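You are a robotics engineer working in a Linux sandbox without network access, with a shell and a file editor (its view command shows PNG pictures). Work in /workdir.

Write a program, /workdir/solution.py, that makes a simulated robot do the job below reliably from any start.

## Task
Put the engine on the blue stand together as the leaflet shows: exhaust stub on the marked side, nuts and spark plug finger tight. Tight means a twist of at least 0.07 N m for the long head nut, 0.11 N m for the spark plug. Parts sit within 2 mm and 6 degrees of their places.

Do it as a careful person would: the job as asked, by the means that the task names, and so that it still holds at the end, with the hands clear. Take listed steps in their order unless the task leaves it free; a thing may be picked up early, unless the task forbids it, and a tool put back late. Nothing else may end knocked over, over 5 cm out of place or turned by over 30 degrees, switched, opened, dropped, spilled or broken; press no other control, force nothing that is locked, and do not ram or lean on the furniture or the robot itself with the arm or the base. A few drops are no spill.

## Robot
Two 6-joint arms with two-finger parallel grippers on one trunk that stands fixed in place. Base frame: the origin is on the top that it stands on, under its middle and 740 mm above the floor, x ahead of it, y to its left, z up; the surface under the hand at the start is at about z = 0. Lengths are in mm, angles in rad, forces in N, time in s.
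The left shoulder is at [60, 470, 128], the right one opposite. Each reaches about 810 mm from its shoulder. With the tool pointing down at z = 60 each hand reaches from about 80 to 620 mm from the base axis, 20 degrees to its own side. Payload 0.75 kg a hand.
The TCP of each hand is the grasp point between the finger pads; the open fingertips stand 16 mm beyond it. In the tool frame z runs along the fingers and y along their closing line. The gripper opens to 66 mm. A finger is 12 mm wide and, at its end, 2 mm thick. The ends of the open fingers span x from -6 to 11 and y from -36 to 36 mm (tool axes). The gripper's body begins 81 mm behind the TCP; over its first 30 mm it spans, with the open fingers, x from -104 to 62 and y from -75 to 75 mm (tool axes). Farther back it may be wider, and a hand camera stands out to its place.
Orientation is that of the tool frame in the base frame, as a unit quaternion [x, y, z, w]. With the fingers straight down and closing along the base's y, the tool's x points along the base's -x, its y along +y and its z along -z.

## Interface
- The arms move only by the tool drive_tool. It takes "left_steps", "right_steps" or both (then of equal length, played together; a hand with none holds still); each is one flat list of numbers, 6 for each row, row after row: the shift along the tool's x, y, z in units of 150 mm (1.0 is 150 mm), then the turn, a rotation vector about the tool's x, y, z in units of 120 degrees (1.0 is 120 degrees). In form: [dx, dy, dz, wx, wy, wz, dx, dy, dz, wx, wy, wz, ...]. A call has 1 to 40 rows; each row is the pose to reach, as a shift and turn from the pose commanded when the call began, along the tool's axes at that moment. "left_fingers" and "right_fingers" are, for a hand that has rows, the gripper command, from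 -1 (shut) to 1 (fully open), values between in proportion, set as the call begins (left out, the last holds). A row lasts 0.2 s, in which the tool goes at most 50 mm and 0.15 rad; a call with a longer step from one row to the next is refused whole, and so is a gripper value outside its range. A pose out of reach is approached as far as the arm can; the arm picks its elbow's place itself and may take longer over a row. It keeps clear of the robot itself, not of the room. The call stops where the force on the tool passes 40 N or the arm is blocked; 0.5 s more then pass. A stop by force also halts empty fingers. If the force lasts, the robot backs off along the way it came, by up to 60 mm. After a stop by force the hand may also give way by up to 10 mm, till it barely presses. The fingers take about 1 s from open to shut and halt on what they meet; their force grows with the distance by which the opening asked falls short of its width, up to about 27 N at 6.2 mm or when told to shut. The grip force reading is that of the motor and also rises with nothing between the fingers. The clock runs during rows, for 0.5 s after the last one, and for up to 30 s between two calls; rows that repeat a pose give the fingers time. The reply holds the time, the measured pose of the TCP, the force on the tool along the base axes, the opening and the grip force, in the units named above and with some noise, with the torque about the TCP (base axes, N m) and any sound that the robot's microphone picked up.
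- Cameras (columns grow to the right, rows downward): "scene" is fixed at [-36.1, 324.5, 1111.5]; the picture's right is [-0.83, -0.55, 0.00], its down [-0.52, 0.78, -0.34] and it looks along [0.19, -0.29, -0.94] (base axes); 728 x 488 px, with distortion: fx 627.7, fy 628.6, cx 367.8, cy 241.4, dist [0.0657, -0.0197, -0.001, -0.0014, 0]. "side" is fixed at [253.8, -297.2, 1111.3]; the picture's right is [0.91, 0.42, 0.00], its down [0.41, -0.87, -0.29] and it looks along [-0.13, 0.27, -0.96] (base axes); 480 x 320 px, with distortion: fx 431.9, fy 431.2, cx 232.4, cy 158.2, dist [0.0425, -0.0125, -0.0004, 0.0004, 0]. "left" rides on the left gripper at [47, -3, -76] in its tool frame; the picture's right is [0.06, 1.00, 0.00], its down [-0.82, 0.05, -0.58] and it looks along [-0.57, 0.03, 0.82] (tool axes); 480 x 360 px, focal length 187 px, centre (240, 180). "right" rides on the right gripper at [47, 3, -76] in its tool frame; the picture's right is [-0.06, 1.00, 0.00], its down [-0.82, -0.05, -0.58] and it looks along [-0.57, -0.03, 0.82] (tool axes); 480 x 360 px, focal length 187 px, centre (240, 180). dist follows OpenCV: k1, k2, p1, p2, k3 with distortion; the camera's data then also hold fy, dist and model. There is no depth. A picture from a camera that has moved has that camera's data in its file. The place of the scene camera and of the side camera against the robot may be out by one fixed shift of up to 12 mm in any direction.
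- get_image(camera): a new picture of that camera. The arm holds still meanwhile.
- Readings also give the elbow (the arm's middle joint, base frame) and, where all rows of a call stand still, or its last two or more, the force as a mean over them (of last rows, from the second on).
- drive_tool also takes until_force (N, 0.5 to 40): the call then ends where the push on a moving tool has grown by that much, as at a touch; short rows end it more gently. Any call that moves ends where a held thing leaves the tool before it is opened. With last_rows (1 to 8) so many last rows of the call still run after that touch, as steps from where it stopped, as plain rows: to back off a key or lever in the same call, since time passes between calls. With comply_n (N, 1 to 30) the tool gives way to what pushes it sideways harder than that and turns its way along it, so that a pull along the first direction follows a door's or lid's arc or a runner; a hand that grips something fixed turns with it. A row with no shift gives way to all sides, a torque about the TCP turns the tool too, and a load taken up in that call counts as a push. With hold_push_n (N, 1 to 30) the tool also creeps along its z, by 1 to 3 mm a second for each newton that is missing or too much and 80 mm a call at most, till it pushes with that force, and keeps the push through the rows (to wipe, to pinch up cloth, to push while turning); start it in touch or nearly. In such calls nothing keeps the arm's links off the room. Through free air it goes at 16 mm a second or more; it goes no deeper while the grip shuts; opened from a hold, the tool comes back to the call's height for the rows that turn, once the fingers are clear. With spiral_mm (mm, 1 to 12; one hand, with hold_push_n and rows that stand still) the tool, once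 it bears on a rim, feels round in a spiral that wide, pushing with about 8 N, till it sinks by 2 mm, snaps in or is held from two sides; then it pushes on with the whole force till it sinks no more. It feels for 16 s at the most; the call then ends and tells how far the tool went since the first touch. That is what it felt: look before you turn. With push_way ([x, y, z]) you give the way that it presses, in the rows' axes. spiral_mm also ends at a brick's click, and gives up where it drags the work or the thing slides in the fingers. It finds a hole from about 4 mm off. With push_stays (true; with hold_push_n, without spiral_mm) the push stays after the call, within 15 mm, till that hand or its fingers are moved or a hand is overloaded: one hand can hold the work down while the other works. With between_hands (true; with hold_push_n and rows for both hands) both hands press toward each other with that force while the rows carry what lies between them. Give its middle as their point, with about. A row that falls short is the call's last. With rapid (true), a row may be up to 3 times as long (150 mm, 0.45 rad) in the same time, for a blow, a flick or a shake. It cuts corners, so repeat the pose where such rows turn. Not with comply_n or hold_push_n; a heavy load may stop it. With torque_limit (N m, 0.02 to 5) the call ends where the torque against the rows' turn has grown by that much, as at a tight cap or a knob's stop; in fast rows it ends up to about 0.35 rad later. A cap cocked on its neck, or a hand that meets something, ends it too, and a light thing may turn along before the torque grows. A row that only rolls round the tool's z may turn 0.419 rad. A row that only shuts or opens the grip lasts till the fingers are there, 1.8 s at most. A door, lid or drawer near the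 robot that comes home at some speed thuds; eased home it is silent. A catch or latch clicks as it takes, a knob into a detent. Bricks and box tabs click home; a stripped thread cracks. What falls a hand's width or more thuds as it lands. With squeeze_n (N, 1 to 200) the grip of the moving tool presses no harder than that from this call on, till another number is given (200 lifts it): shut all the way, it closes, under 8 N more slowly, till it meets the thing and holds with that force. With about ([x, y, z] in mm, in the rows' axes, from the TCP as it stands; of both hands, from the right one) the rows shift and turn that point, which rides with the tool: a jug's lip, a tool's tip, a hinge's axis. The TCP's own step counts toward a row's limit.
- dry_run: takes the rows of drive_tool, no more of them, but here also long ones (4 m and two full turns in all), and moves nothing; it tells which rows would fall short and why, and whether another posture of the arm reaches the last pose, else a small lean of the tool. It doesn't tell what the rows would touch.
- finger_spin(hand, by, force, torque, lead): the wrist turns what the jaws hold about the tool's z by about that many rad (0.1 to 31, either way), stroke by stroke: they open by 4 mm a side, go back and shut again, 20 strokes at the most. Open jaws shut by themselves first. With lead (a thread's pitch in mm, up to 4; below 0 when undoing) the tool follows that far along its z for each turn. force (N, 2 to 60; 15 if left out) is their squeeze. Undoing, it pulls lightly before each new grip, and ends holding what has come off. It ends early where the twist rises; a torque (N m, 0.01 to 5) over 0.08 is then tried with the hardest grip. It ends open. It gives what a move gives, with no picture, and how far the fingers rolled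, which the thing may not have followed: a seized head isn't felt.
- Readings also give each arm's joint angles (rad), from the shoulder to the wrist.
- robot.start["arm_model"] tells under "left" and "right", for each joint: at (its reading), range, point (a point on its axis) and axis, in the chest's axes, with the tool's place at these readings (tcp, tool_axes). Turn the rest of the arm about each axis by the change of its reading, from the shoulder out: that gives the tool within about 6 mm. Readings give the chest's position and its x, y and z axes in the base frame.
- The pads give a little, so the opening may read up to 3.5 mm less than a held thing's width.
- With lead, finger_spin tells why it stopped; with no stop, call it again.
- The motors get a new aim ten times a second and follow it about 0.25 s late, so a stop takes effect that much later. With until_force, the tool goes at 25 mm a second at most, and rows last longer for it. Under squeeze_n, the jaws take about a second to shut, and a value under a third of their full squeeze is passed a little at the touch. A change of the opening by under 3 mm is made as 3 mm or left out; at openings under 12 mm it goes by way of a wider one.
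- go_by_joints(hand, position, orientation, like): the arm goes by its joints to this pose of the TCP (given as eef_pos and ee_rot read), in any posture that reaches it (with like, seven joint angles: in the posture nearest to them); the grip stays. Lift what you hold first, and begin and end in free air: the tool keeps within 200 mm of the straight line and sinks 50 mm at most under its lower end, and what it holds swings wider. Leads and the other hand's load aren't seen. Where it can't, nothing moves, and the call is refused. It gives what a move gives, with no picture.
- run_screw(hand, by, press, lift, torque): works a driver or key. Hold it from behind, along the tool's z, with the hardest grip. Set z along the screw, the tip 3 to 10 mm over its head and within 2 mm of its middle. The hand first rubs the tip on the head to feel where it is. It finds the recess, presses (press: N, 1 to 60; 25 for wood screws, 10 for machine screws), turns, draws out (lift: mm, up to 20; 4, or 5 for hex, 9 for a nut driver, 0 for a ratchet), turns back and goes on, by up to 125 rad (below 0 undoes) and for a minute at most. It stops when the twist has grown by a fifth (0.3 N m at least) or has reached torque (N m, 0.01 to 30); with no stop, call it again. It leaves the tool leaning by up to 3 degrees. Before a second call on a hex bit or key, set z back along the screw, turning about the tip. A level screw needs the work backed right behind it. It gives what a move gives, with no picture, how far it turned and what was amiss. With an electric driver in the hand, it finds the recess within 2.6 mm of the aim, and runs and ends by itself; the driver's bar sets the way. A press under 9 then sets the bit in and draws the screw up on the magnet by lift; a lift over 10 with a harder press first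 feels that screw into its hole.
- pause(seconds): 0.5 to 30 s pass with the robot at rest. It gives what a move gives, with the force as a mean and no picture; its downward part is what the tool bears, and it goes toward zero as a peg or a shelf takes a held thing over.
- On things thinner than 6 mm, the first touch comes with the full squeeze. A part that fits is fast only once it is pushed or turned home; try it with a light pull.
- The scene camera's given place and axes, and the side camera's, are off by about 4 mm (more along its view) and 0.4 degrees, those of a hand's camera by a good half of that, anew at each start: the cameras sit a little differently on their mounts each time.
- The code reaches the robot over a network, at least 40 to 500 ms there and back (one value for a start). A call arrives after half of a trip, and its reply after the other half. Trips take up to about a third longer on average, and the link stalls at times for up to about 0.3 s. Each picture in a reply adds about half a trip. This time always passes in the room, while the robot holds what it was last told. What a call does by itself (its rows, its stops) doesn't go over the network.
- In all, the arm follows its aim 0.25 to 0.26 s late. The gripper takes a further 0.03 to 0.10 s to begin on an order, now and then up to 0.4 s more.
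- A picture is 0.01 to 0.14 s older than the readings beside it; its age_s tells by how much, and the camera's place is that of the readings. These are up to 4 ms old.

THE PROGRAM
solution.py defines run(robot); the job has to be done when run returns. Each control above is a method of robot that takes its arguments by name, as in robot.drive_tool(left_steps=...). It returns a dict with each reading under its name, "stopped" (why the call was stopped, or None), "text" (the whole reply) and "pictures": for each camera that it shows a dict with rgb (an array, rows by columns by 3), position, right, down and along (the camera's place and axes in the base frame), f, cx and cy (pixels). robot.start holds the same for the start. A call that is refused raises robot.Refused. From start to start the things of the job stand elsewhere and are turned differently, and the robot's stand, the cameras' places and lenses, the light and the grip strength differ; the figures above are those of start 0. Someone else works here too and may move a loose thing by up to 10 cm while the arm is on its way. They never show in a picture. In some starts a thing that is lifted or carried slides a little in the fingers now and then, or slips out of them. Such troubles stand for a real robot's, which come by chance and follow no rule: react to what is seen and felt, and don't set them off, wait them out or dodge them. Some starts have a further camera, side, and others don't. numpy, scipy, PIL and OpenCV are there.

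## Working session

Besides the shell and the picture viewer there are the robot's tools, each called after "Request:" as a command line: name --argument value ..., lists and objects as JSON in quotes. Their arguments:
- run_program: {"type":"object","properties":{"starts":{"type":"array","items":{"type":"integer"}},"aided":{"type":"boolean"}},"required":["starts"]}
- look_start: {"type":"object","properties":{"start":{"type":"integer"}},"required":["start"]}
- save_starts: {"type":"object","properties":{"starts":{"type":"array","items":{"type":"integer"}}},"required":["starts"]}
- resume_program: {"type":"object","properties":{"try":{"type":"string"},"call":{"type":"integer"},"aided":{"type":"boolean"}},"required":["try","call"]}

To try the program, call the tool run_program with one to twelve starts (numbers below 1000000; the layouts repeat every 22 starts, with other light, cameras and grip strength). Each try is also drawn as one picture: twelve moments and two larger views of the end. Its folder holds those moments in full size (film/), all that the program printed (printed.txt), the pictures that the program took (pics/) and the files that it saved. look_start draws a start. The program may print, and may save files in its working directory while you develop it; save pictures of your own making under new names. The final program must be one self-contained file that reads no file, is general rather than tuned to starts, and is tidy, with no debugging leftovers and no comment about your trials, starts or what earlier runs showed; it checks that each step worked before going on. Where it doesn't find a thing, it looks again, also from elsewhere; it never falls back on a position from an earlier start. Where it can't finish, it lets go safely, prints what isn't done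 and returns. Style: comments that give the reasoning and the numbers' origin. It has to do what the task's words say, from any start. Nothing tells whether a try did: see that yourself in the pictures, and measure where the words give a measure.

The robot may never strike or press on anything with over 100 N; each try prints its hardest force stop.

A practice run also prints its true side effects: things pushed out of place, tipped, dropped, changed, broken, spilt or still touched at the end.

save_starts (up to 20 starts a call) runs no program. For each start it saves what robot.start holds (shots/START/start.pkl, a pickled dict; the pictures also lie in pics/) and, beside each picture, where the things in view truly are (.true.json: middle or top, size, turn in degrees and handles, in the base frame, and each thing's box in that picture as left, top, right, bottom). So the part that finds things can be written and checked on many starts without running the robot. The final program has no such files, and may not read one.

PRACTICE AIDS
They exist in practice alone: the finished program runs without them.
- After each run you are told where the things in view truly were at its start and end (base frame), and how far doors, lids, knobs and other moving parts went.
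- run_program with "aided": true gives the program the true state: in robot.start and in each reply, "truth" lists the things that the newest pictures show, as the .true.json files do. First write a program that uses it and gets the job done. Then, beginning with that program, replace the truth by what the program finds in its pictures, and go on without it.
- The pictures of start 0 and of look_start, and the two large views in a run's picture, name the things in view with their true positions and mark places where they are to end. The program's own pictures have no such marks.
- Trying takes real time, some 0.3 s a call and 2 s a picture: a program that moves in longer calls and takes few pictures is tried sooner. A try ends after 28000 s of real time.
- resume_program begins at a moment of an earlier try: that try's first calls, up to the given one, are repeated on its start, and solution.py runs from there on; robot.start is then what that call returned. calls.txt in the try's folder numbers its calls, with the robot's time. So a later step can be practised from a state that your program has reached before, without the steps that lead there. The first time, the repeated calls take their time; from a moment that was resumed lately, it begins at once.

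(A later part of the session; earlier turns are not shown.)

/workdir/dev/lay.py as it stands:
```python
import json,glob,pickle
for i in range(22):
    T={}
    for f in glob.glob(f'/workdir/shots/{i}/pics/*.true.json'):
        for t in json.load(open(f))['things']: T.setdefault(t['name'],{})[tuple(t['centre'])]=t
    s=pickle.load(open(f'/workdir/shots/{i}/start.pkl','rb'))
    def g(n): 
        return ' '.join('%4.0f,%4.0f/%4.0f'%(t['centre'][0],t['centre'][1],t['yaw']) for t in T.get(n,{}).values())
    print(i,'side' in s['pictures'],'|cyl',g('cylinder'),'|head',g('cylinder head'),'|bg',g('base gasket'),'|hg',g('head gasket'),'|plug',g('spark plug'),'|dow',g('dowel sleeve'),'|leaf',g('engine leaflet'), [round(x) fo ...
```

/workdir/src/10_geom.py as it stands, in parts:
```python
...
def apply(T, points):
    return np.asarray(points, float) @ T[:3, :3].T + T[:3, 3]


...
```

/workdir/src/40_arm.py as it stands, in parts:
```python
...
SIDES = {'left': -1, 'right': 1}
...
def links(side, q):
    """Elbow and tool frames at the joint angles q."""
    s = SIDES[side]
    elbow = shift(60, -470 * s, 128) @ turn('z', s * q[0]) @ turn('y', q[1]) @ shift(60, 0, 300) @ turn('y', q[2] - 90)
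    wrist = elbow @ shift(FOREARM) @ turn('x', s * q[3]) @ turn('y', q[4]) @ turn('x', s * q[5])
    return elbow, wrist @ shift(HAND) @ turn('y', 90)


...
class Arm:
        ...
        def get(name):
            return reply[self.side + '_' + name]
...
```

View /workdir/v/a.png

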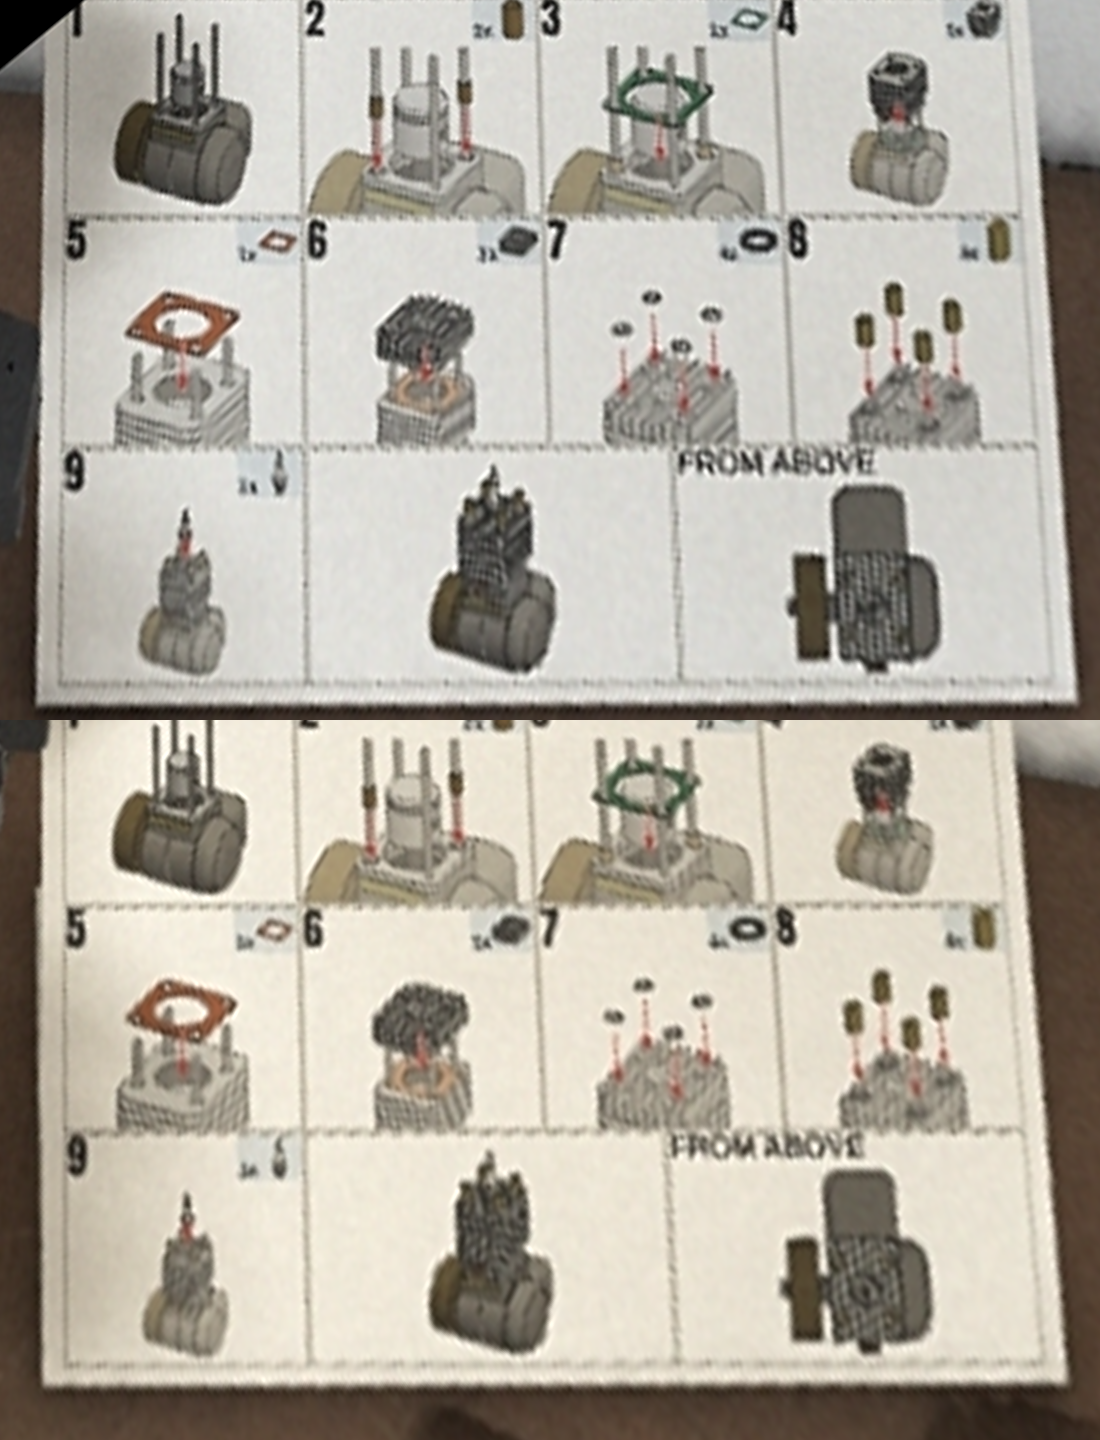

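```bash
cd /workdir/dev && cat > sag2.py <<'E'
from sag import *
def levers(s,q):
    el,T=links(s,q)
    sh=np.array([60,-470*SIDES[s]]); u=np.array([math.cos(math.radians(q[0]*SIDES[s])),math.sin(math.radians(q[0]*SIDES[s]))])
    wr=apply(el,(300,0,0)); g=apply(T,(0,0,-110))
    r=lambda p:(p[:2]-sh)@u
    return r(el[:3,3]),r(wr),r(g)
for s in SIDES:
  for j in range(6):
    X=[];Y=[];N=[]
    for d in D:
        if d['s']!=s or d['stop'] or d['fing']: continue
        if 60<d['n']<0: continue
        A=d['aims'][:,j]; dA=np.diff(A); nz=dA[abs(dA)>.02]
        if len(nz)==0: continue
        way=np.sign(nz[-1])
        # travel since last reversal
        tr=0
        for x in nz[::-1]:
            if np.sign(x)!=way: break
            tr+=abs(x)
        if tr<2.2: continue
        if d['w']>20 and d['gf']>10: continue
        e,w,g=levers(s,d['q'])
        X.append((way,e,w,g,abs(nz[-1]),len(A))); Y.append(d['q'][j]-A[-1]); N.append(d['n'])
    X=np.array(X);Y=np.array(Y)
    if len(Y)<6: continue
    lev={1:(X[:,1]+X[:,2]+X[:,3])/3/400,2:((X[:,2]+X[:,3])/2-X[:,1])/300,4:(X[:,3]-X[:,2])/100}.get(j,0*Y)
    for M,lab in ((np.c_[1+0*Y,-X[:,0]],'const'),(np.c_[1+0*Y,-X[:,0],lev],'lev'),(np.c_[1+0*Y,-X[:,0],lev,-X[:,0]*lev],'lev2')):
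        c=np.linalg.lstsq(M,Y,rcond=None)[0]; print(s,j+1,lab,len(Y),c,'rms %.3f'%(Y-M@c).std())
    if j in(1,2):
        for n,x,y,l in zip(N,X,Y,lev): print('    ',n,x[0],'lev %.2f last %.2f err %.2f'%(l,x[4],y))
E
python3 sag2.py | head -220
```

```text
left 1 const 14 [-0.23  0.32] rms 0.173
left 1 lev 14 [-0.23  0.32  0.  ] rms 0.173
left 1 lev2 14 [-0.23  0.32  0.    0.  ] rms 0.173
left 2 const 26 [0.9  0.49] rms 0.267
left 2 lev 26 [0.4  0.53 0.83] rms 0.178
left 2 lev2 26 [0.24 0.27 1.14 0.46] rms 0.158
     1 1.0 lev 0.80 last 1.65 err 0.57
     2 1.0 lev 0.84 last 1.65 err 0.70
     4 -1.0 lev 0.52 last 3.89 err 1.40
     6 1.0 lev 1.00 last 3.59 err 0.82
     8 -1.0 lev 0.64 last 1.61 err 1.63
     9 -1.0 lev 0.37 last 1.61 err 1.10
     82 1.0 lev 0.39 last 0.63 err 0.32
     84 1.0 lev 0.41 last 1.44 err -0.01
     86 1.0 lev 0.43 last 0.55 err 0.36
     91 -1.0 lev 0.39 last 1.13 err 0.82
     93 1.0 lev 0.72 last 0.63 err 0.37
     112 -1.0 lev 0.59 last 0.39 err 1.58
     113 1.0 lev 0.74 last 1.49 err 0.37
     142 1.0 lev 0.93 last 2.74 err 0.71
     145 1.0 lev 0.58 last 2.55 err 0.15
     147 1.0 lev 0.60 last 0.96 err 0.13
     149 1.0 lev 0.61 last 0.42 err 0.30
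     154 -1.0 lev 0.58 last 0.87 err 1.44
     156 1.0 lev 0.94 last 6.60 err 0.65
     158 -1.0 lev 0.93 last 2.63 err 1.91
     167 1.0 lev 0.94 last 0.60 err 0.38
     170 1.0 lev 0.21 last 4.69 err 0.42
     172 1.0 lev 0.22 last 1.45 err 0.06
     174 1.0 lev 0.24 last 0.29 err 0.25
     192 1.0 lev 0.89 last 0.77 err 0.77
     194 -1.0 lev 0.36 last 3.32 err 1.23
left 3 const 31 [0.43 0.43] rms 0.199
left 3 lev 31 [0.27 0.43 0.17] rms 0.198
left 3 lev2 31 [ 0.03 -0.24  0.43  0.73] rms 0.186
     1 -1.0 lev 0.89 last 1.94 err 0.76
     2 -1.0 lev 0.89 last 1.94 err 0.34
     4 1.0 lev 1.07 last 8.20 err -0.15
     6 -1.0 lev 0.91 last 5.71 err 0.57
     8 1.0 lev 0.91 last 1.56 err -0.13
     9 1.0 lev 0.91 last 1.56 err 0.10
     82 1.0 lev 0.76 last 4.20 err 0.13
     84 1.0 lev 0.70 last 0.77 err 0.04
     91 -1.0 lev 0.74 last 0.74 err 1.02
     93 -1.0 lev 1.05 last 0.84 err 1.05
     94 1.0 lev 1.06 last 7.80 err -0.22
     99 1.0 lev 1.06 last 0.27 err 0.05
     101 1.0 lev 1.05 last 0.68 err -0.07
     109 -1.0 lev 1.06 last 1.71 err 1.20
     112 -1.0 lev 1.01 last 1.00 err 0.86
     113 1.0 lev 0.98 last 3.91 err -0.03
     116 1.0 lev 0.95 last 1.03 err 0.18
     142 -1.0 lev 0.85 last 6.91 err 0.58
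     145 1.0 lev 0.82 last 4.06 err 0.12
     147 1.0 lev 0.76 last 0.50 err -0.00
     154 -1.0 lev 0.82 last 0.70 err 0.85
     156 -1.0 lev 0.95 last 8.82 err 0.90
     158 1.0 lev 0.96 last 4.14 err 0.17
     161 1.0 lev 0.97 last 0.38 err 0.16
     163 1.0 lev 0.97 last 0.97 err -0.07
     167 -1.0 lev 0.95 last 2.78 err 1.24
     170 1.0 lev 0.88 last 4.65 err -0.25
     172 1.0 lev 0.81 last 1.18 err -0.09
     191 -1.0 lev 1.00 last 2.31 err 1.18
     192 -1.0 lev 0.95 last 2.94 err 0.62
     194 1.0 lev 0.91 last 2.89 err -0.02
left 4 const 11 [0.22 0.27] rms 0.358
left 4 lev 11 [0.22 0.27 0.  ] rms 0.358
left 4 lev2 11 [0.22 0.27 0.   0.  ] rms 0.358
left 5 const 30 [0.07 0.12] rms 0.202
left 5 lev 30 [0.07 0.1  0.55] rms 0.149
left 5 lev2 30 [0.06 0.1  0.5  0.07] rms 0.148
left 6 const 19 [-0.23  0.41] rms 0.206
left 6 lev 19 [-0.23  0.41  0.  ] rms 0.206
left 6 lev2 19 [-0.23  0.41  0.    0.  ] rms 0.206
right 1 const 21 [-0.14  0.28] rms 0.182
right 1 lev 21 [-0.14  0.28  0.  ] rms 0.182
right 1 lev2 21 [-0.14  0.28  0.    0.  ] rms 0.182
right 2 const 43 [0.8  0.38] rms 0.237
right 2 lev 43 [0.48 0.42 0.62] rms 0.196
right 2 lev2 43 [0.33 0.13 0.97 0.59] rms 0.167
     10 1.0 lev 0.90 last 2.16 err 0.51
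     12 -1.0 lev 0.94 last 0.17 err 2.01
     18 -1.0 lev 0.69 last 1.44 err 1.50
     19 1.0 lev 0.37 last 2.55 err 0.40
     21 1.0 lev 0.39 last 1.52 err 0.16
     23 1.0 lev 0.40 last 0.58 err 0.36
     28 -1.0 lev 0.37 last 1.14 err 1.16
     30 1.0 lev 0.91 last 3.35 err 0.86
     46 1.0 lev 0.47 last 3.93 err 0.04
     49 1.0 lev 0.49 last 1.49 err 0.26
     51 1.0 lev 0.50 last 0.56 err 0.28
     56 -1.0 lev 0.47 last 1.18 err 1.16
     58 1.0 lev 0.88 last 1.64 err 0.43
     79 -1.0 lev 0.52 last 1.21 err 1.26
     80 -1.0 lev 0.42 last 1.18 err 1.17
     196 -1.0 lev 0.29 last 0.76 err 0.84
     198 1.0 lev 0.31 last 1.49 err 0.27
     200 1.0 lev 0.32 last 0.25 err 0.42
     204 -1.0 lev 0.29 last 1.11 err 0.96
     206 1.0 lev 1.01 last 3.46 err 0.44
     218 1.0 lev 1.00 last 0.81 err 0.84
     222 1.0 lev 0.41 last 0.17 err 0.20
     223 1.0 lev 0.42 last 3.01 err 0.36
     225 1.0 lev 0.44 last 1.07 err 0.28
     227 1.0 lev 0.45 last 0.26 err 0.36
     231 -1.0 lev 0.42 last 1.02 err 0.90
     233 1.0 lev 1.02 last 3.47 err 0.14
     246 -1.0 lev 0.47 last 2.61 err 1.34
     247 -1.0 lev 0.33 last 2.28 err 1.19
     249 1.0 lev 0.35 last 1.23 err 0.39
     251 1.0 lev 0.36 last 0.27 err 0.29
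     255 -1.0 lev 0.33 last 1.07 err 0.80
     270 -1.0 lev 0.41 last 2.03 err 1.23
     271 1.0 lev 0.50 last 3.18 err 0.48
     273 1.0 lev 0.52 last 1.31 err 0.48
     275 1.0 lev 0.53 last 0.25 err 0.39
     279 -1.0 lev 0.50 last 1.00 err 1.13
     281 1.0 lev 0.96 last 7.66 err 0.85
     294 1.0 lev 0.52 last 2.47 err 0.79
     296 1.0 lev 0.53 last 0.87 err 0.63
     298 1.0 lev 0.54 last 0.22 err 0.45
     302 -1.0 lev 0.51 last 0.91 err 1.14
     304 1.0 lev 0.94 last 4.04 err 0.33
right 3 const 63 [0.77 0.43] rms 0.323
right 3 lev 63 [-0.67  0.42  1.52] rms 0.298
right 3 lev2 63 [-0.69  0.35  1.56  0.07] rms 0.298
     10 -1.0 lev 0.88 last 2.62 err 1.24
     12 1.0 lev 0.98 last 2.14 err 0.53
     18 1.0 lev 0.93 last 2.59 err 0.33
     19 1.0 lev 0.84 last 3.35 err 0.33
     21 1.0 lev 0.77 last 0.87 err 0.26
     28 -1.0 lev 0.84 last 0.82 err 0.84
     30 -1.0 lev 1.05 last 1.88 err 0.69
     32 1.0 lev 1.05 last 2.81 err -0.04
     35 1.0 lev 1.06 last 0.33 err 0.66
     37 1.0 lev 1.06 last 0.80 err 0.62
     39 1.0 lev 1.06 last 0.69 err 0.64
     43 -1.0 lev 1.05 last 2.16 err 1.55
     46 1.0 lev 0.81 last 3.47 err 0.23
     56 -1.0 lev 0.80 last 0.65 err 0.92
     65 1.0 lev 1.02 last 0.73 err 0.46
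     67 1.0 lev 1.01 last 0.62 err 0.29
     69 1.0 lev 0.99 last 0.52 err 0.40
     77 -1.0 lev 1.01 last 2.24 err 1.79
     79 1.0 lev 0.93 last 0.56 err 0.40
     80 1.0 lev 0.90 last 0.55 err 0.16
     196 1.0 lev 0.86 last 6.22 err 0.19
     198 1.0 lev 0.78 last 1.01 err 0.18
     204 -1.0 lev 0.85 last 0.93 err 0.90
     206 -1.0 lev 0.98 last 3.86 err 1.63
     208 1.0 lev 1.00 last 3.82 err 1.27
     209 1.0 lev 1.00 last 0.96 err 0.63
     211 1.0 lev 1.01 last 0.45 err -0.15
     217 -1.0 lev 1.01 last 2.67 err 1.15
     218 -1.0 lev 0.98 last 2.84 err 0.83
     221 1.0 lev 0.98 last 2.07 err 0.05
     222 1.0 lev 0.94 last 1.70 err 0.31
     223 1.0 lev 0.88 last 3.52 err 0.04
     225 1.0 lev 0.81 last 0.77 err 0.10
     231 -1.0 lev 0.86 last 0.82 err 1.06
     233 -1.0 lev 0.97 last 5.46 err 1.81
     235 1.0 lev 0.99 last 4.32 err 0.50
     236 1.0 lev 0.99 last 0.97 err -0.15
     238 1.0 lev 1.00 last 0.46 err 0.76
     242 -1.0 lev 1.00 last 2.24 err 1.55
     243 -1.0 lev 0.98 last 3.21 err 0.93
     246 1.0 lev 0.97 last 5.96 err 0.11
     247 1.0 lev 0.88 last 5.59 err 0.04
     249 1.0 lev 0.80 last 0.72 err 0.13
     255 -1.0 lev 0.87 last 0.90 err 1.10
     257 1.0 lev 0.99 last 4.09 err 0.99
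     259 1.0 lev 0.99 last 2.27 err 1.14
     260 1.0 lev 1.00 last 0.74 err 0.37
     262 1.0 lev 1.00 last 0.37 err 0.44
     266 -1.0 lev 1.00 last 2.70 err 1.23
     267 -1.0 lev 0.98 last 2.50 err 1.04
     270 1.0 lev 0.93 last 1.62 err 0.16
     271 1.0 lev 0.86 last 3.59 err 0.28
     273 1.0 lev 0.80 last 0.84 err 0.39
     279 -1.0 lev 0.85 last 0.73 err 1.03
     281 -1.0 lev 0.98 last 12.79 err 0.89
     283 1.0 lev 0.99 last 3.61 err 0.20
     286 1.0 lev 1.00 last 0.37 err 0.50
     291 -1.0 lev 0.99 last 2.10 err 1.15
     294 1.0 lev 0.87 last 4.53 err -0.15
     296 1.0 lev 0.81 last 0.72 err 0.09
     302 -1.0 lev 0.86 last 0.77 err 1.22
     304 -1.0 lev 0.99 last 7.05 err 1.79
     309 1.0 lev 1.00 last 0.27 err 0.48
right 4 const 30 [-0.09  0.07] rms 0.204
right 4 lev 30 [-0.09  0.07  0.  ] rms 0.204
right 4 lev2 30 [-0.09  0.07  0.    0.  ] rms 0.204
right 5 const 59 [0.   0.09] rms 0.250
right 5 lev 59 [ 0.03  0.09 -0.23] rms 0.249
right 5 lev2 59 [ 0.01  0.13 -0.1  -0.35] rms 0.246
right 6 const 58 [-0.12  0.25] rms 0.230
right 6 lev 58 [-0.12  0.25  0.  ] rms 0.230
right 6 lev2 58 [-0.12  0.25  0.    0.  ] rms 0.230
```

```bash
cd /workdir && for r in 014 016 017 018; do echo == $r; grep -v " see " runs/${r}_start22/printed.txt | grep -A5 -B1 "drive_tool:" | cut -c1-420; done
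```

```text
== 014
   #17 t77 r fingers 19.4 -> 19.7 force 0.0 moved [-0.4 -0.  -0.8]
   #19 drive_tool: {} stopped in row 11 (right hand): the arm was blocked (upper arm on something outside); the commanded pose is now the measured one | time_s: 84.6 right joints allow a turn about the tool's z of: [4.014, -2.094] the right upper arm leant on something, up to 35 N hardest press of base, trunk or arm so far: 35 N stops so far: 1 stopped in row 11 (right hand): the arm was blocked (upper arm on somethi
   #19 t85 r n35 by [-170.73 -204.3  -167.16] miss [ 15.93  26.3  121.66] dq [ -1.34  -3.4  -22.56  -8.11  23.54  32.77] F [ 0.1 -0.9 -1.1]
Traceback (most recent call last):
  File "solution.py", line 1347, in run
    main(TAP[0])
    ~~~~^^^^^^^^
== 016
   #172 t337 l n3 by [ -0.73  -0.3  -28.21] miss [-0.27 -0.5   0.71] dq [ 0.17 -0.19 -0.03  0.01  0.13  0.04] F [0.7 0.6 1.5]
   #174 drive_tool: {} stopped in row 7 (left hand): the force on the tool passed its limit at 40 N (the readings are from after the stop); the commanded pose is now the measured one | time_s: 340.4 left joints allow a turn about the tool's z of: [3.491, -2.443] stops so far: 1, the hardest at 40 N stopped in row 7 (left hand): the force on the tool passed its limit at 40 N (the readings are from after the stop); the
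   #174 t340 l n6 by [  0.24   0.39 -18.83] miss [ 0.06 -0.49  6.23] dq [ 0.13 -1.16 -0.66  0.01  1.77  0.03] F [-1.7  2.1  5.3]
   #176 t342 l n1 by [ 0.2   0.5  -6.19] miss [ 0.3  -1.    6.19] dq [ 0.19 -1.   -0.77  0.06  1.78  0.59] F [-6.3  0.6 22.8]
   #177 t344 l fingers 0.0 -> 0.0 force 20.9 moved [4.2 2.  0.2]
   #179 t347 l n5 by [ 0.41  0.05 39.77] miss [ 1.39 -1.15  4.43] dq [ 0.12 -1.04 -0.25 -0.04  0.16  0.01] F [-0.2 -0.5 -2.6]
== mark taken call 180 t 347.4
== 017
   #174 t339 l n2 by [-1.53 -0.22 -7.54] miss [ 0.03 -0.58  0.24] dq [ 0.32 -0.3   0.19 -0.19 -0.3   0.54] F [1.  0.8 0.8]
   #175 drive_tool: {'until_force': 6} stopped in row 6 (left hand): the force on the tool changed by as much as was asked; the commanded pose now lies on the row's line, as far along as the tool got | time_s: 341.0 left joints allow a turn about the tool's z of: [3.142, -2.793] stopped in row 6 (left hand): the force on the tool changed by as much as was asked; the commanded pose now lies on the row's line, as far a
   #175 t341 l n12 by [ -0.14   0.55 -13.15] miss [ 0.74 -0.65  8.95] dq [-0.15 -1.35 -0.99  0.3   2.39 -0.42] F [0.8 0.  1.3]
probe 13.45 30 [[-52.56780538161212, 30.128691591922394, 22.804657950009204], [-12.568557753835805, 30.115031987585585, 23.04961228666024]] [0.8 0.  1.3]
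   #177 t343 l n2 by [ 0.09  0.04 11.93] miss [0.71 0.86 5.67] dq [ 0.19 -1.55 -0.05 -0.58  0.56  0.84] F [ 0.3 -0.9 -3. ]
   #178 t345 l n4 by [-29.36  12.21  -6.6 ] miss [1.06 0.19 5.  ] dq [ 0.31 -1.57 -0.08 -0.47  0.48  0.85] F [ 2.5 -2.7  0.2]
   #180 t347 l n2 by [ -1.14   0.05 -12.11] miss [-0.06  0.95  1.61] dq [-0.22 -0.74  0.15 -0.09  0.13  0.01] F [ 0.3 -0.8  0.7]
   #181 drive_tool: {'until_force': 6} stopped in row 8 (left hand): the force on the tool changed by as much as was asked; the commanded pose now lies on the row's line, as far along as the tool got | time_s: 349.4 left joints allow a turn about the tool's z of: [3.142, -2.793] stopped in row 8 (left hand): the force on the tool changed by as much as was asked; the commanded pose now lies on the row's line, as far a
   #181 t349 l n12 by [ -0.06  -1.01 -14.52] miss [-0.24  0.91  9.02] dq [-0.09 -1.99 -0.69 -0.19  2.47  0.01] F [0.2 0.9 2.4]
probe 21.75 0 [[-62.58051398569479, -0.44796586213972045, 22.976966354921462], [-22.580536446861743, -0.45951521545344587, 22.93618026299138]] [0.2 0.9 2.4]
   #183 t351 l n2 by [ 0.11  0.05 11.92] miss [ 0.19 -1.55  1.88] dq [ 0.32 -0.58 -0.05  0.17  0.12 -0.03] F [-0.2  0.6 -3. ]
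   #184 t353 l n4 by [ 27.78 -19.76  -2.84] miss [-0.58 -1.54  0.54] dq [ 0.6   0.08 -0.19 -0.15  0.33  0.54] F [-2.8  1.   0.1]
   #186 t355 l n2 by [ 0.13  1.57 -7.56] miss [-0.63 -1.77  0.46] dq [ 0.37 -0.22  0.08  0.21 -0.07 -0.03] F [0.2 0.  1.9]
   #187 drive_tool: {'until_force': 6} stopped in row 7 (left hand): the force on the tool changed by as much as was asked; the commanded pose now lies on the row's line, as far along as the tool got | time_s: 357.2 left joints allow a turn about the tool's z of: [3.316, -2.793] stopped in row 7 (left hand): the force on the tool changed by as much as was asked; the commanded pose now lies on the row's line, as far a
   #187 t357 l n12 by [  0.52   1.72 -13.37] miss [ 0.78 -0.42  8.97] dq [ 0.3  -1.35 -0.99 -0.35  2.38  0.06] F [0.2 0.3 2.3]
probe 5.15 30 [[-44.96361866199983, 30.77657325123671, 23.07314118573258], [-4.9654806730620855, 30.426068789908467, 22.91157373700336]] [0.2 0.3 2.3]
   #189 t359 l n2 by [ 0.1   0.04 11.92] miss [3.6  0.86 2.48] dq [-0.28 -0.49 -0.22 -0.38 -0.27  0.03] F [-0.5  0.1 -2.1]
   #190 t361 l n3 by [ 8.78 22.45 -3.41] miss [1.82 0.75 0.81] dq [-0.16 -0.2  -0.05 -0.21 -0.28 -0.21] F [-2.9 -0.4 -1. ]
   #192 t363 l n2 by [-2.5  -1.39 -7.73] miss [3.1  0.19 1.73] dq [-0.36 -0.3  -0.21  0.13 -0.32 -0.16] F [-0.1 -0.1  1.1]
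   #193 drive_tool: {'until_force': 6} stopped in row 8 (left hand): the force on the tool changed by as much as was asked; the commanded pose now lies on the row's line, as far along as the tool got | time_s: 365.2 left joints allow a turn about the tool's z of: [3.142, -2.793] stopped in row 8 (left hand): the force on the tool changed by as much as was asked; the commanded pose now lies on the row's line, as far a
   #193 t365 l n12 by [ -3.21  -0.22 -14.63] miss [2.71 0.32 8.33] dq [-0.36 -1.11 -1.06  0.11  1.92 -0.12] F [ 1.3 -0.8  0.2]
probe 30 40 [[-69.95433137695198, 41.88931866294928, 22.37666610054789], [-29.955524852331802, 42.12820750431129, 22.57264754732063]] [ 1.3 -0.8  0.2]
   #195 t367 l n2 by [ 0.1   0.05 11.92] miss [-0.8   0.25  1.58] dq [ 0.12 -0.55  0.12 -0.16  0.23 -0.04] F [ 0.9  1.  -3.3]
   #196 t369 l n6 by [-44.21 -22.92  -2.19] miss [0.81 0.42 3.09] dq [-0.07 -0.99 -0.02 -0.18  0.26 -0.24] F [ 1.8 -0.3 -0.4]
   #198 t372 l n2 by [-0.88 -0.14 -9.9 ] miss [-1.02  0.84  0.7 ] dq [ 0.07 -0.12 -0.04 -0.2   0.5  -0.05] F [1.6 1.1 1.6]
   #199 drive_tool: {'until_force': 6} stopped in row 12 (left hand): the force on the tool changed by as much as was asked; the commanded pose now lies on the row's line, as far along as the tool got | time_s: 374.8 left joints allow a turn about the tool's z of: [3.316, -2.618] stopped in row 12 (left hand): the force on the tool changed by as much as was asked; the commanded pose now lies on the row's line, as far
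   #199 t375 l n12 by [  0.89  -0.88 -13.6 ] miss [-1.69  0.98  2.9 ] dq [ 0.03 -0.53 -0.25 -0.12  1.33  0.37] F [ 1.6 -0.6 -1.1]
probe 1 0 [[-41.84200202859332, -2.09391708738635, 17.10650602461283], [-1.8426638927741514, -1.9562277554398015, 16.922141320086208]] [ 1.6 -0.6 -1.1]
== mark in hole call 200 t 374.8
   #201 t377 l fingers 0.0 -> 30.4 force 27.2 moved [-0.1 -0.1 -0. ]
[[-36.92783748978009, -2.1590137069702457, 17.08137130272952], [-6.528338871753954, -2.0544364441580303, 16.941559397898335]]
== 018
```

```bash
cd /workdir && python3 dev/lay.py; grep -n "see . cylinder" runs/016_start22/printed.txt | head -12; ls runs/007_start22/pics | wc -l
```

```text
0 True |cyl  280, 133/ -79 |head  206, 376/ -98 |bg   99, 252/-100 |hg   80, 149/-100 |plug   89,-296/ -70 |dow   44,-169/ -70   61,-216/ -70 |leaf  512, 214/ -86 [-36, 324, 1112]
1 True |cyl  208, 195/ -75 |head  242, 375/ -90 |bg   76, 259/-107 |hg   45, 160/-107 |plug   40,-296/ -71 |dow   -5,-169/ -71   12,-216/ -71 |leaf  462, 282/-105 [-580, -317, 880]
2 True |cyl  194, 194/ -65 |head  226, 323/-124 |bg   44, 230/ -85 |hg   52, 127/ -85 |plug   54,-243/-114 |dow  108,-119/-114   88,-165/-114 |leaf  439, 254/ -91 [-109, 375, 1064]
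3 True |cyl  189, 221/ -91 |head  180, 323/-109 |bg   53, 213/ -93 |hg   47, 109/ -93 |plug  135,-336/ -53 |dow   55,-228/ -53   84,-268/ -53 |leaf  424, 320/ -73 [-140, 118, 1185]
4 True |cyl  201, 227/ -68 |head  240, 383/-115 |bg   69, 314/ -96 |hg   59, 211/ -96 |plug   47,-307/ -68 |dow  |leaf  467, 301/-103 [176, 168, 1214]
5 True |cyl  216, 233/ -62 |head  258, 378/ -94 |bg   85, 282/-103 |hg   62, 181/-103 |plug  110,-232/ -98 |dow  128, -98/ -98  121,-148/ -98 |leaf  470, 279/ -84 [-85, 64, 1087]
6 True |cyl  221, 212/ -60 |head  250, 377/-110 |bg   47, 291/ -97 |hg   35, 188/ -97 |plug  159,-240/-119 |dow  224,-121/-119  200,-165/-119 |leaf  [-67, 45, 1098]
7 True |cyl  229, 220/ -58 |head  244, 354/ -82 |bg   85, 249/ -89 |hg   86, 145/ -89 |plug   84,-299/ -84 |dow   71,-165/ -84   76,-215/ -84 |leaf  437, 243/ -86 [-176, 281, 1082]
8 True |cyl  241, 224/ -93 |head  196, 375/-122 |bg   30, 290/ -86 |hg   38, 186/ -86 |plug  174,-322/-126 |dow  |leaf  457, 274/ -92 [132, 95, 1165]
9 True |cyl  270, 212/ -68 |head  217, 349/ -67 |bg   91, 254/-105 |hg   64, 154/-105 |plug   53,-276/-105 |dow   87,-145/-105   75,-193/-105 |leaf  451, 291/ -89 [-88, 325, 1111]
10 True |cyl  246, 240/ -56 |head  209, 365/ -87 |bg   26, 317/ -95 |hg   17, 213/ -95 |plug  182,-251/-129 |dow  267,-147/-129  236,-185/-129 |leaf  466, 364/ -79 [-103, 176, 1115]
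11 True |cyl  276, 260/ -88 |head  221, 404/ -88 |bg   99, 290/-112 |hg   61, 194/-112 |plug   97,-230/-107 |dow  123,-149/-107 |leaf  478, 299/ -94 [242, -83, 1133]
12 True |cyl  256, 237/ -85 |head  246, 357/ -68 |bg   15, 292/ -92 |hg   12, 188/ -92 |plug  140,-248/ -74 |dow  103,-118/ -74  116,-166/ -74 |leaf  [-154, 155, 1059]
13 True |cyl  200, 222/ -76 |head  214, 356/ -83 |bg   38, 212/ -92 |hg   34, 108/ -92 |plug  119,-245/ -84 |dow  |leaf  420, 327/ -78 [-20, 52, 1123]
14 True |cyl  204, 133/-114 |head  188, 256/ -89 |bg   67, 250/-110 |hg   31, 152/-110 |plug   61,-248/-124 |dow  136,-136/-124  108,-178/-124 |leaf  [-129, 190, 1116]
15 True |cyl  195, 232/ -67 |head  269, 340/ -94 |bg   38, 302/-104 |hg   12, 201/-104 |plug  163,-297/ -83 |dow  |leaf  471, 314/ -84 [-226, 53, 1488]
16 True |cyl  188, 129/ -57 |head  247, 282/ -99 |bg   48, 248/ -85 |hg   57, 144/ -85 |plug  200,-345/ -77 |dow  169,-213/ -77  181,-262/ -77 |leaf  [-103, 36, 1121]
17 True |cyl  202, 238/-102 |head  185, 339/ -89 |bg   41, 304/ -83 |hg   53, 200/ -83 |plug   26,-263/-125 |dow  104,-152/-125   75,-193/-125 |leaf  427, 209/ -79 [-142, 322, 1100]
18 True |cyl  204, 148/ -88 |head  274, 255/ -70 |bg   74, 254/-101 |hg   55, 151/-101 |plug  229,-453/ -81 |dow  207,-320/ -81  215,-370/ -81 |leaf  [-93, 189, 1157]
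19 True |cyl  165, 184/ -82 |head  201, 296/ -95 |bg   17, 272/ -98 |hg    2, 169/ -98 |plug  -39,-240/-123 |dow  |leaf  399, 309/ -82 [-160, -295, 1133]
20 True |cyl  190, 260/ -92 |head  217, 395/-104 |bg   67, 271/-105 |hg   40, 171/-105 |plug  182,-294/ -55 |dow  |leaf  420, 313/ -95 [0, 16, 1204]
21 True |cyl  256, 152/ -56 |head  245, 317/-107 |bg   18, 238/ -70 |hg   53, 141/ -70 |plug  213,-321/ -89 |dow  211,-186/ -89  212,-236/ -89 |leaf  [-292, -47, 1395]
5:   #115 see l cylinder 0.87 moved [-0.5   0.23 -0.09  0.01  0.03  0.14]
7:   #117 see l cylinder 0.81 moved [ 0.04 -0.29 -0.03 -0.04 -0.    0.05]
9:   #119 see l cylinder 0.82 moved [-0.12  0.23 -0.07  0.04  0.03 -0.  ]
12:   #122 see l cylinder 0.80 moved [-0.16  0.1   0.37 -0.87  0.11 -0.01]
14:   #124 see l cylinder 0.77 moved [ 0.34  0.37 -0.3   0.29 -0.25  0.01]
18:   #126 see l cylinder 0.76 moved [-0.04  0.2  -0.09  0.15  0.05  0.  ]
22:   #129 see l cylinder 0.77 moved [-0.01  0.04 -0.01  0.04  0.01 -0.  ]
26:   #131 see l cylinder 0.77 moved [ 0.01  0.05 -0.01  0.04 -0.01 -0.  ]
30:   #133 see l cylinder 0.79 moved [-0.    0.05 -0.    0.05  0.01  0.04]
34:   #135 see l cylinder 0.78 moved [ 0.03  0.03 -0.02  0.03 -0.02  0.02]
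38:   #137 see l cylinder 0.71 moved [-0.03 -0.01 -0.02 -0.1   0.02  0.01]
42:   #139 see l cylinder 0.70 moved [ 0.    0.   -0.02 -0.   -0.   -0.  ]
86
```

```bash
cd /workdir/dev && RAW=1 BOX="(0,0,480,360)" SZ=640 python3 show.py 16 115 124 139 && ls ../runs/022_start22/film
```

```text
00_542s.png
01_542s.png
02_572s.png
03_572s.png
04_606s.png
05_606s.png
06_640s.png
07_640s.png
08_675s.png
09_675s.png
10_693s.png
11_693s.png
```

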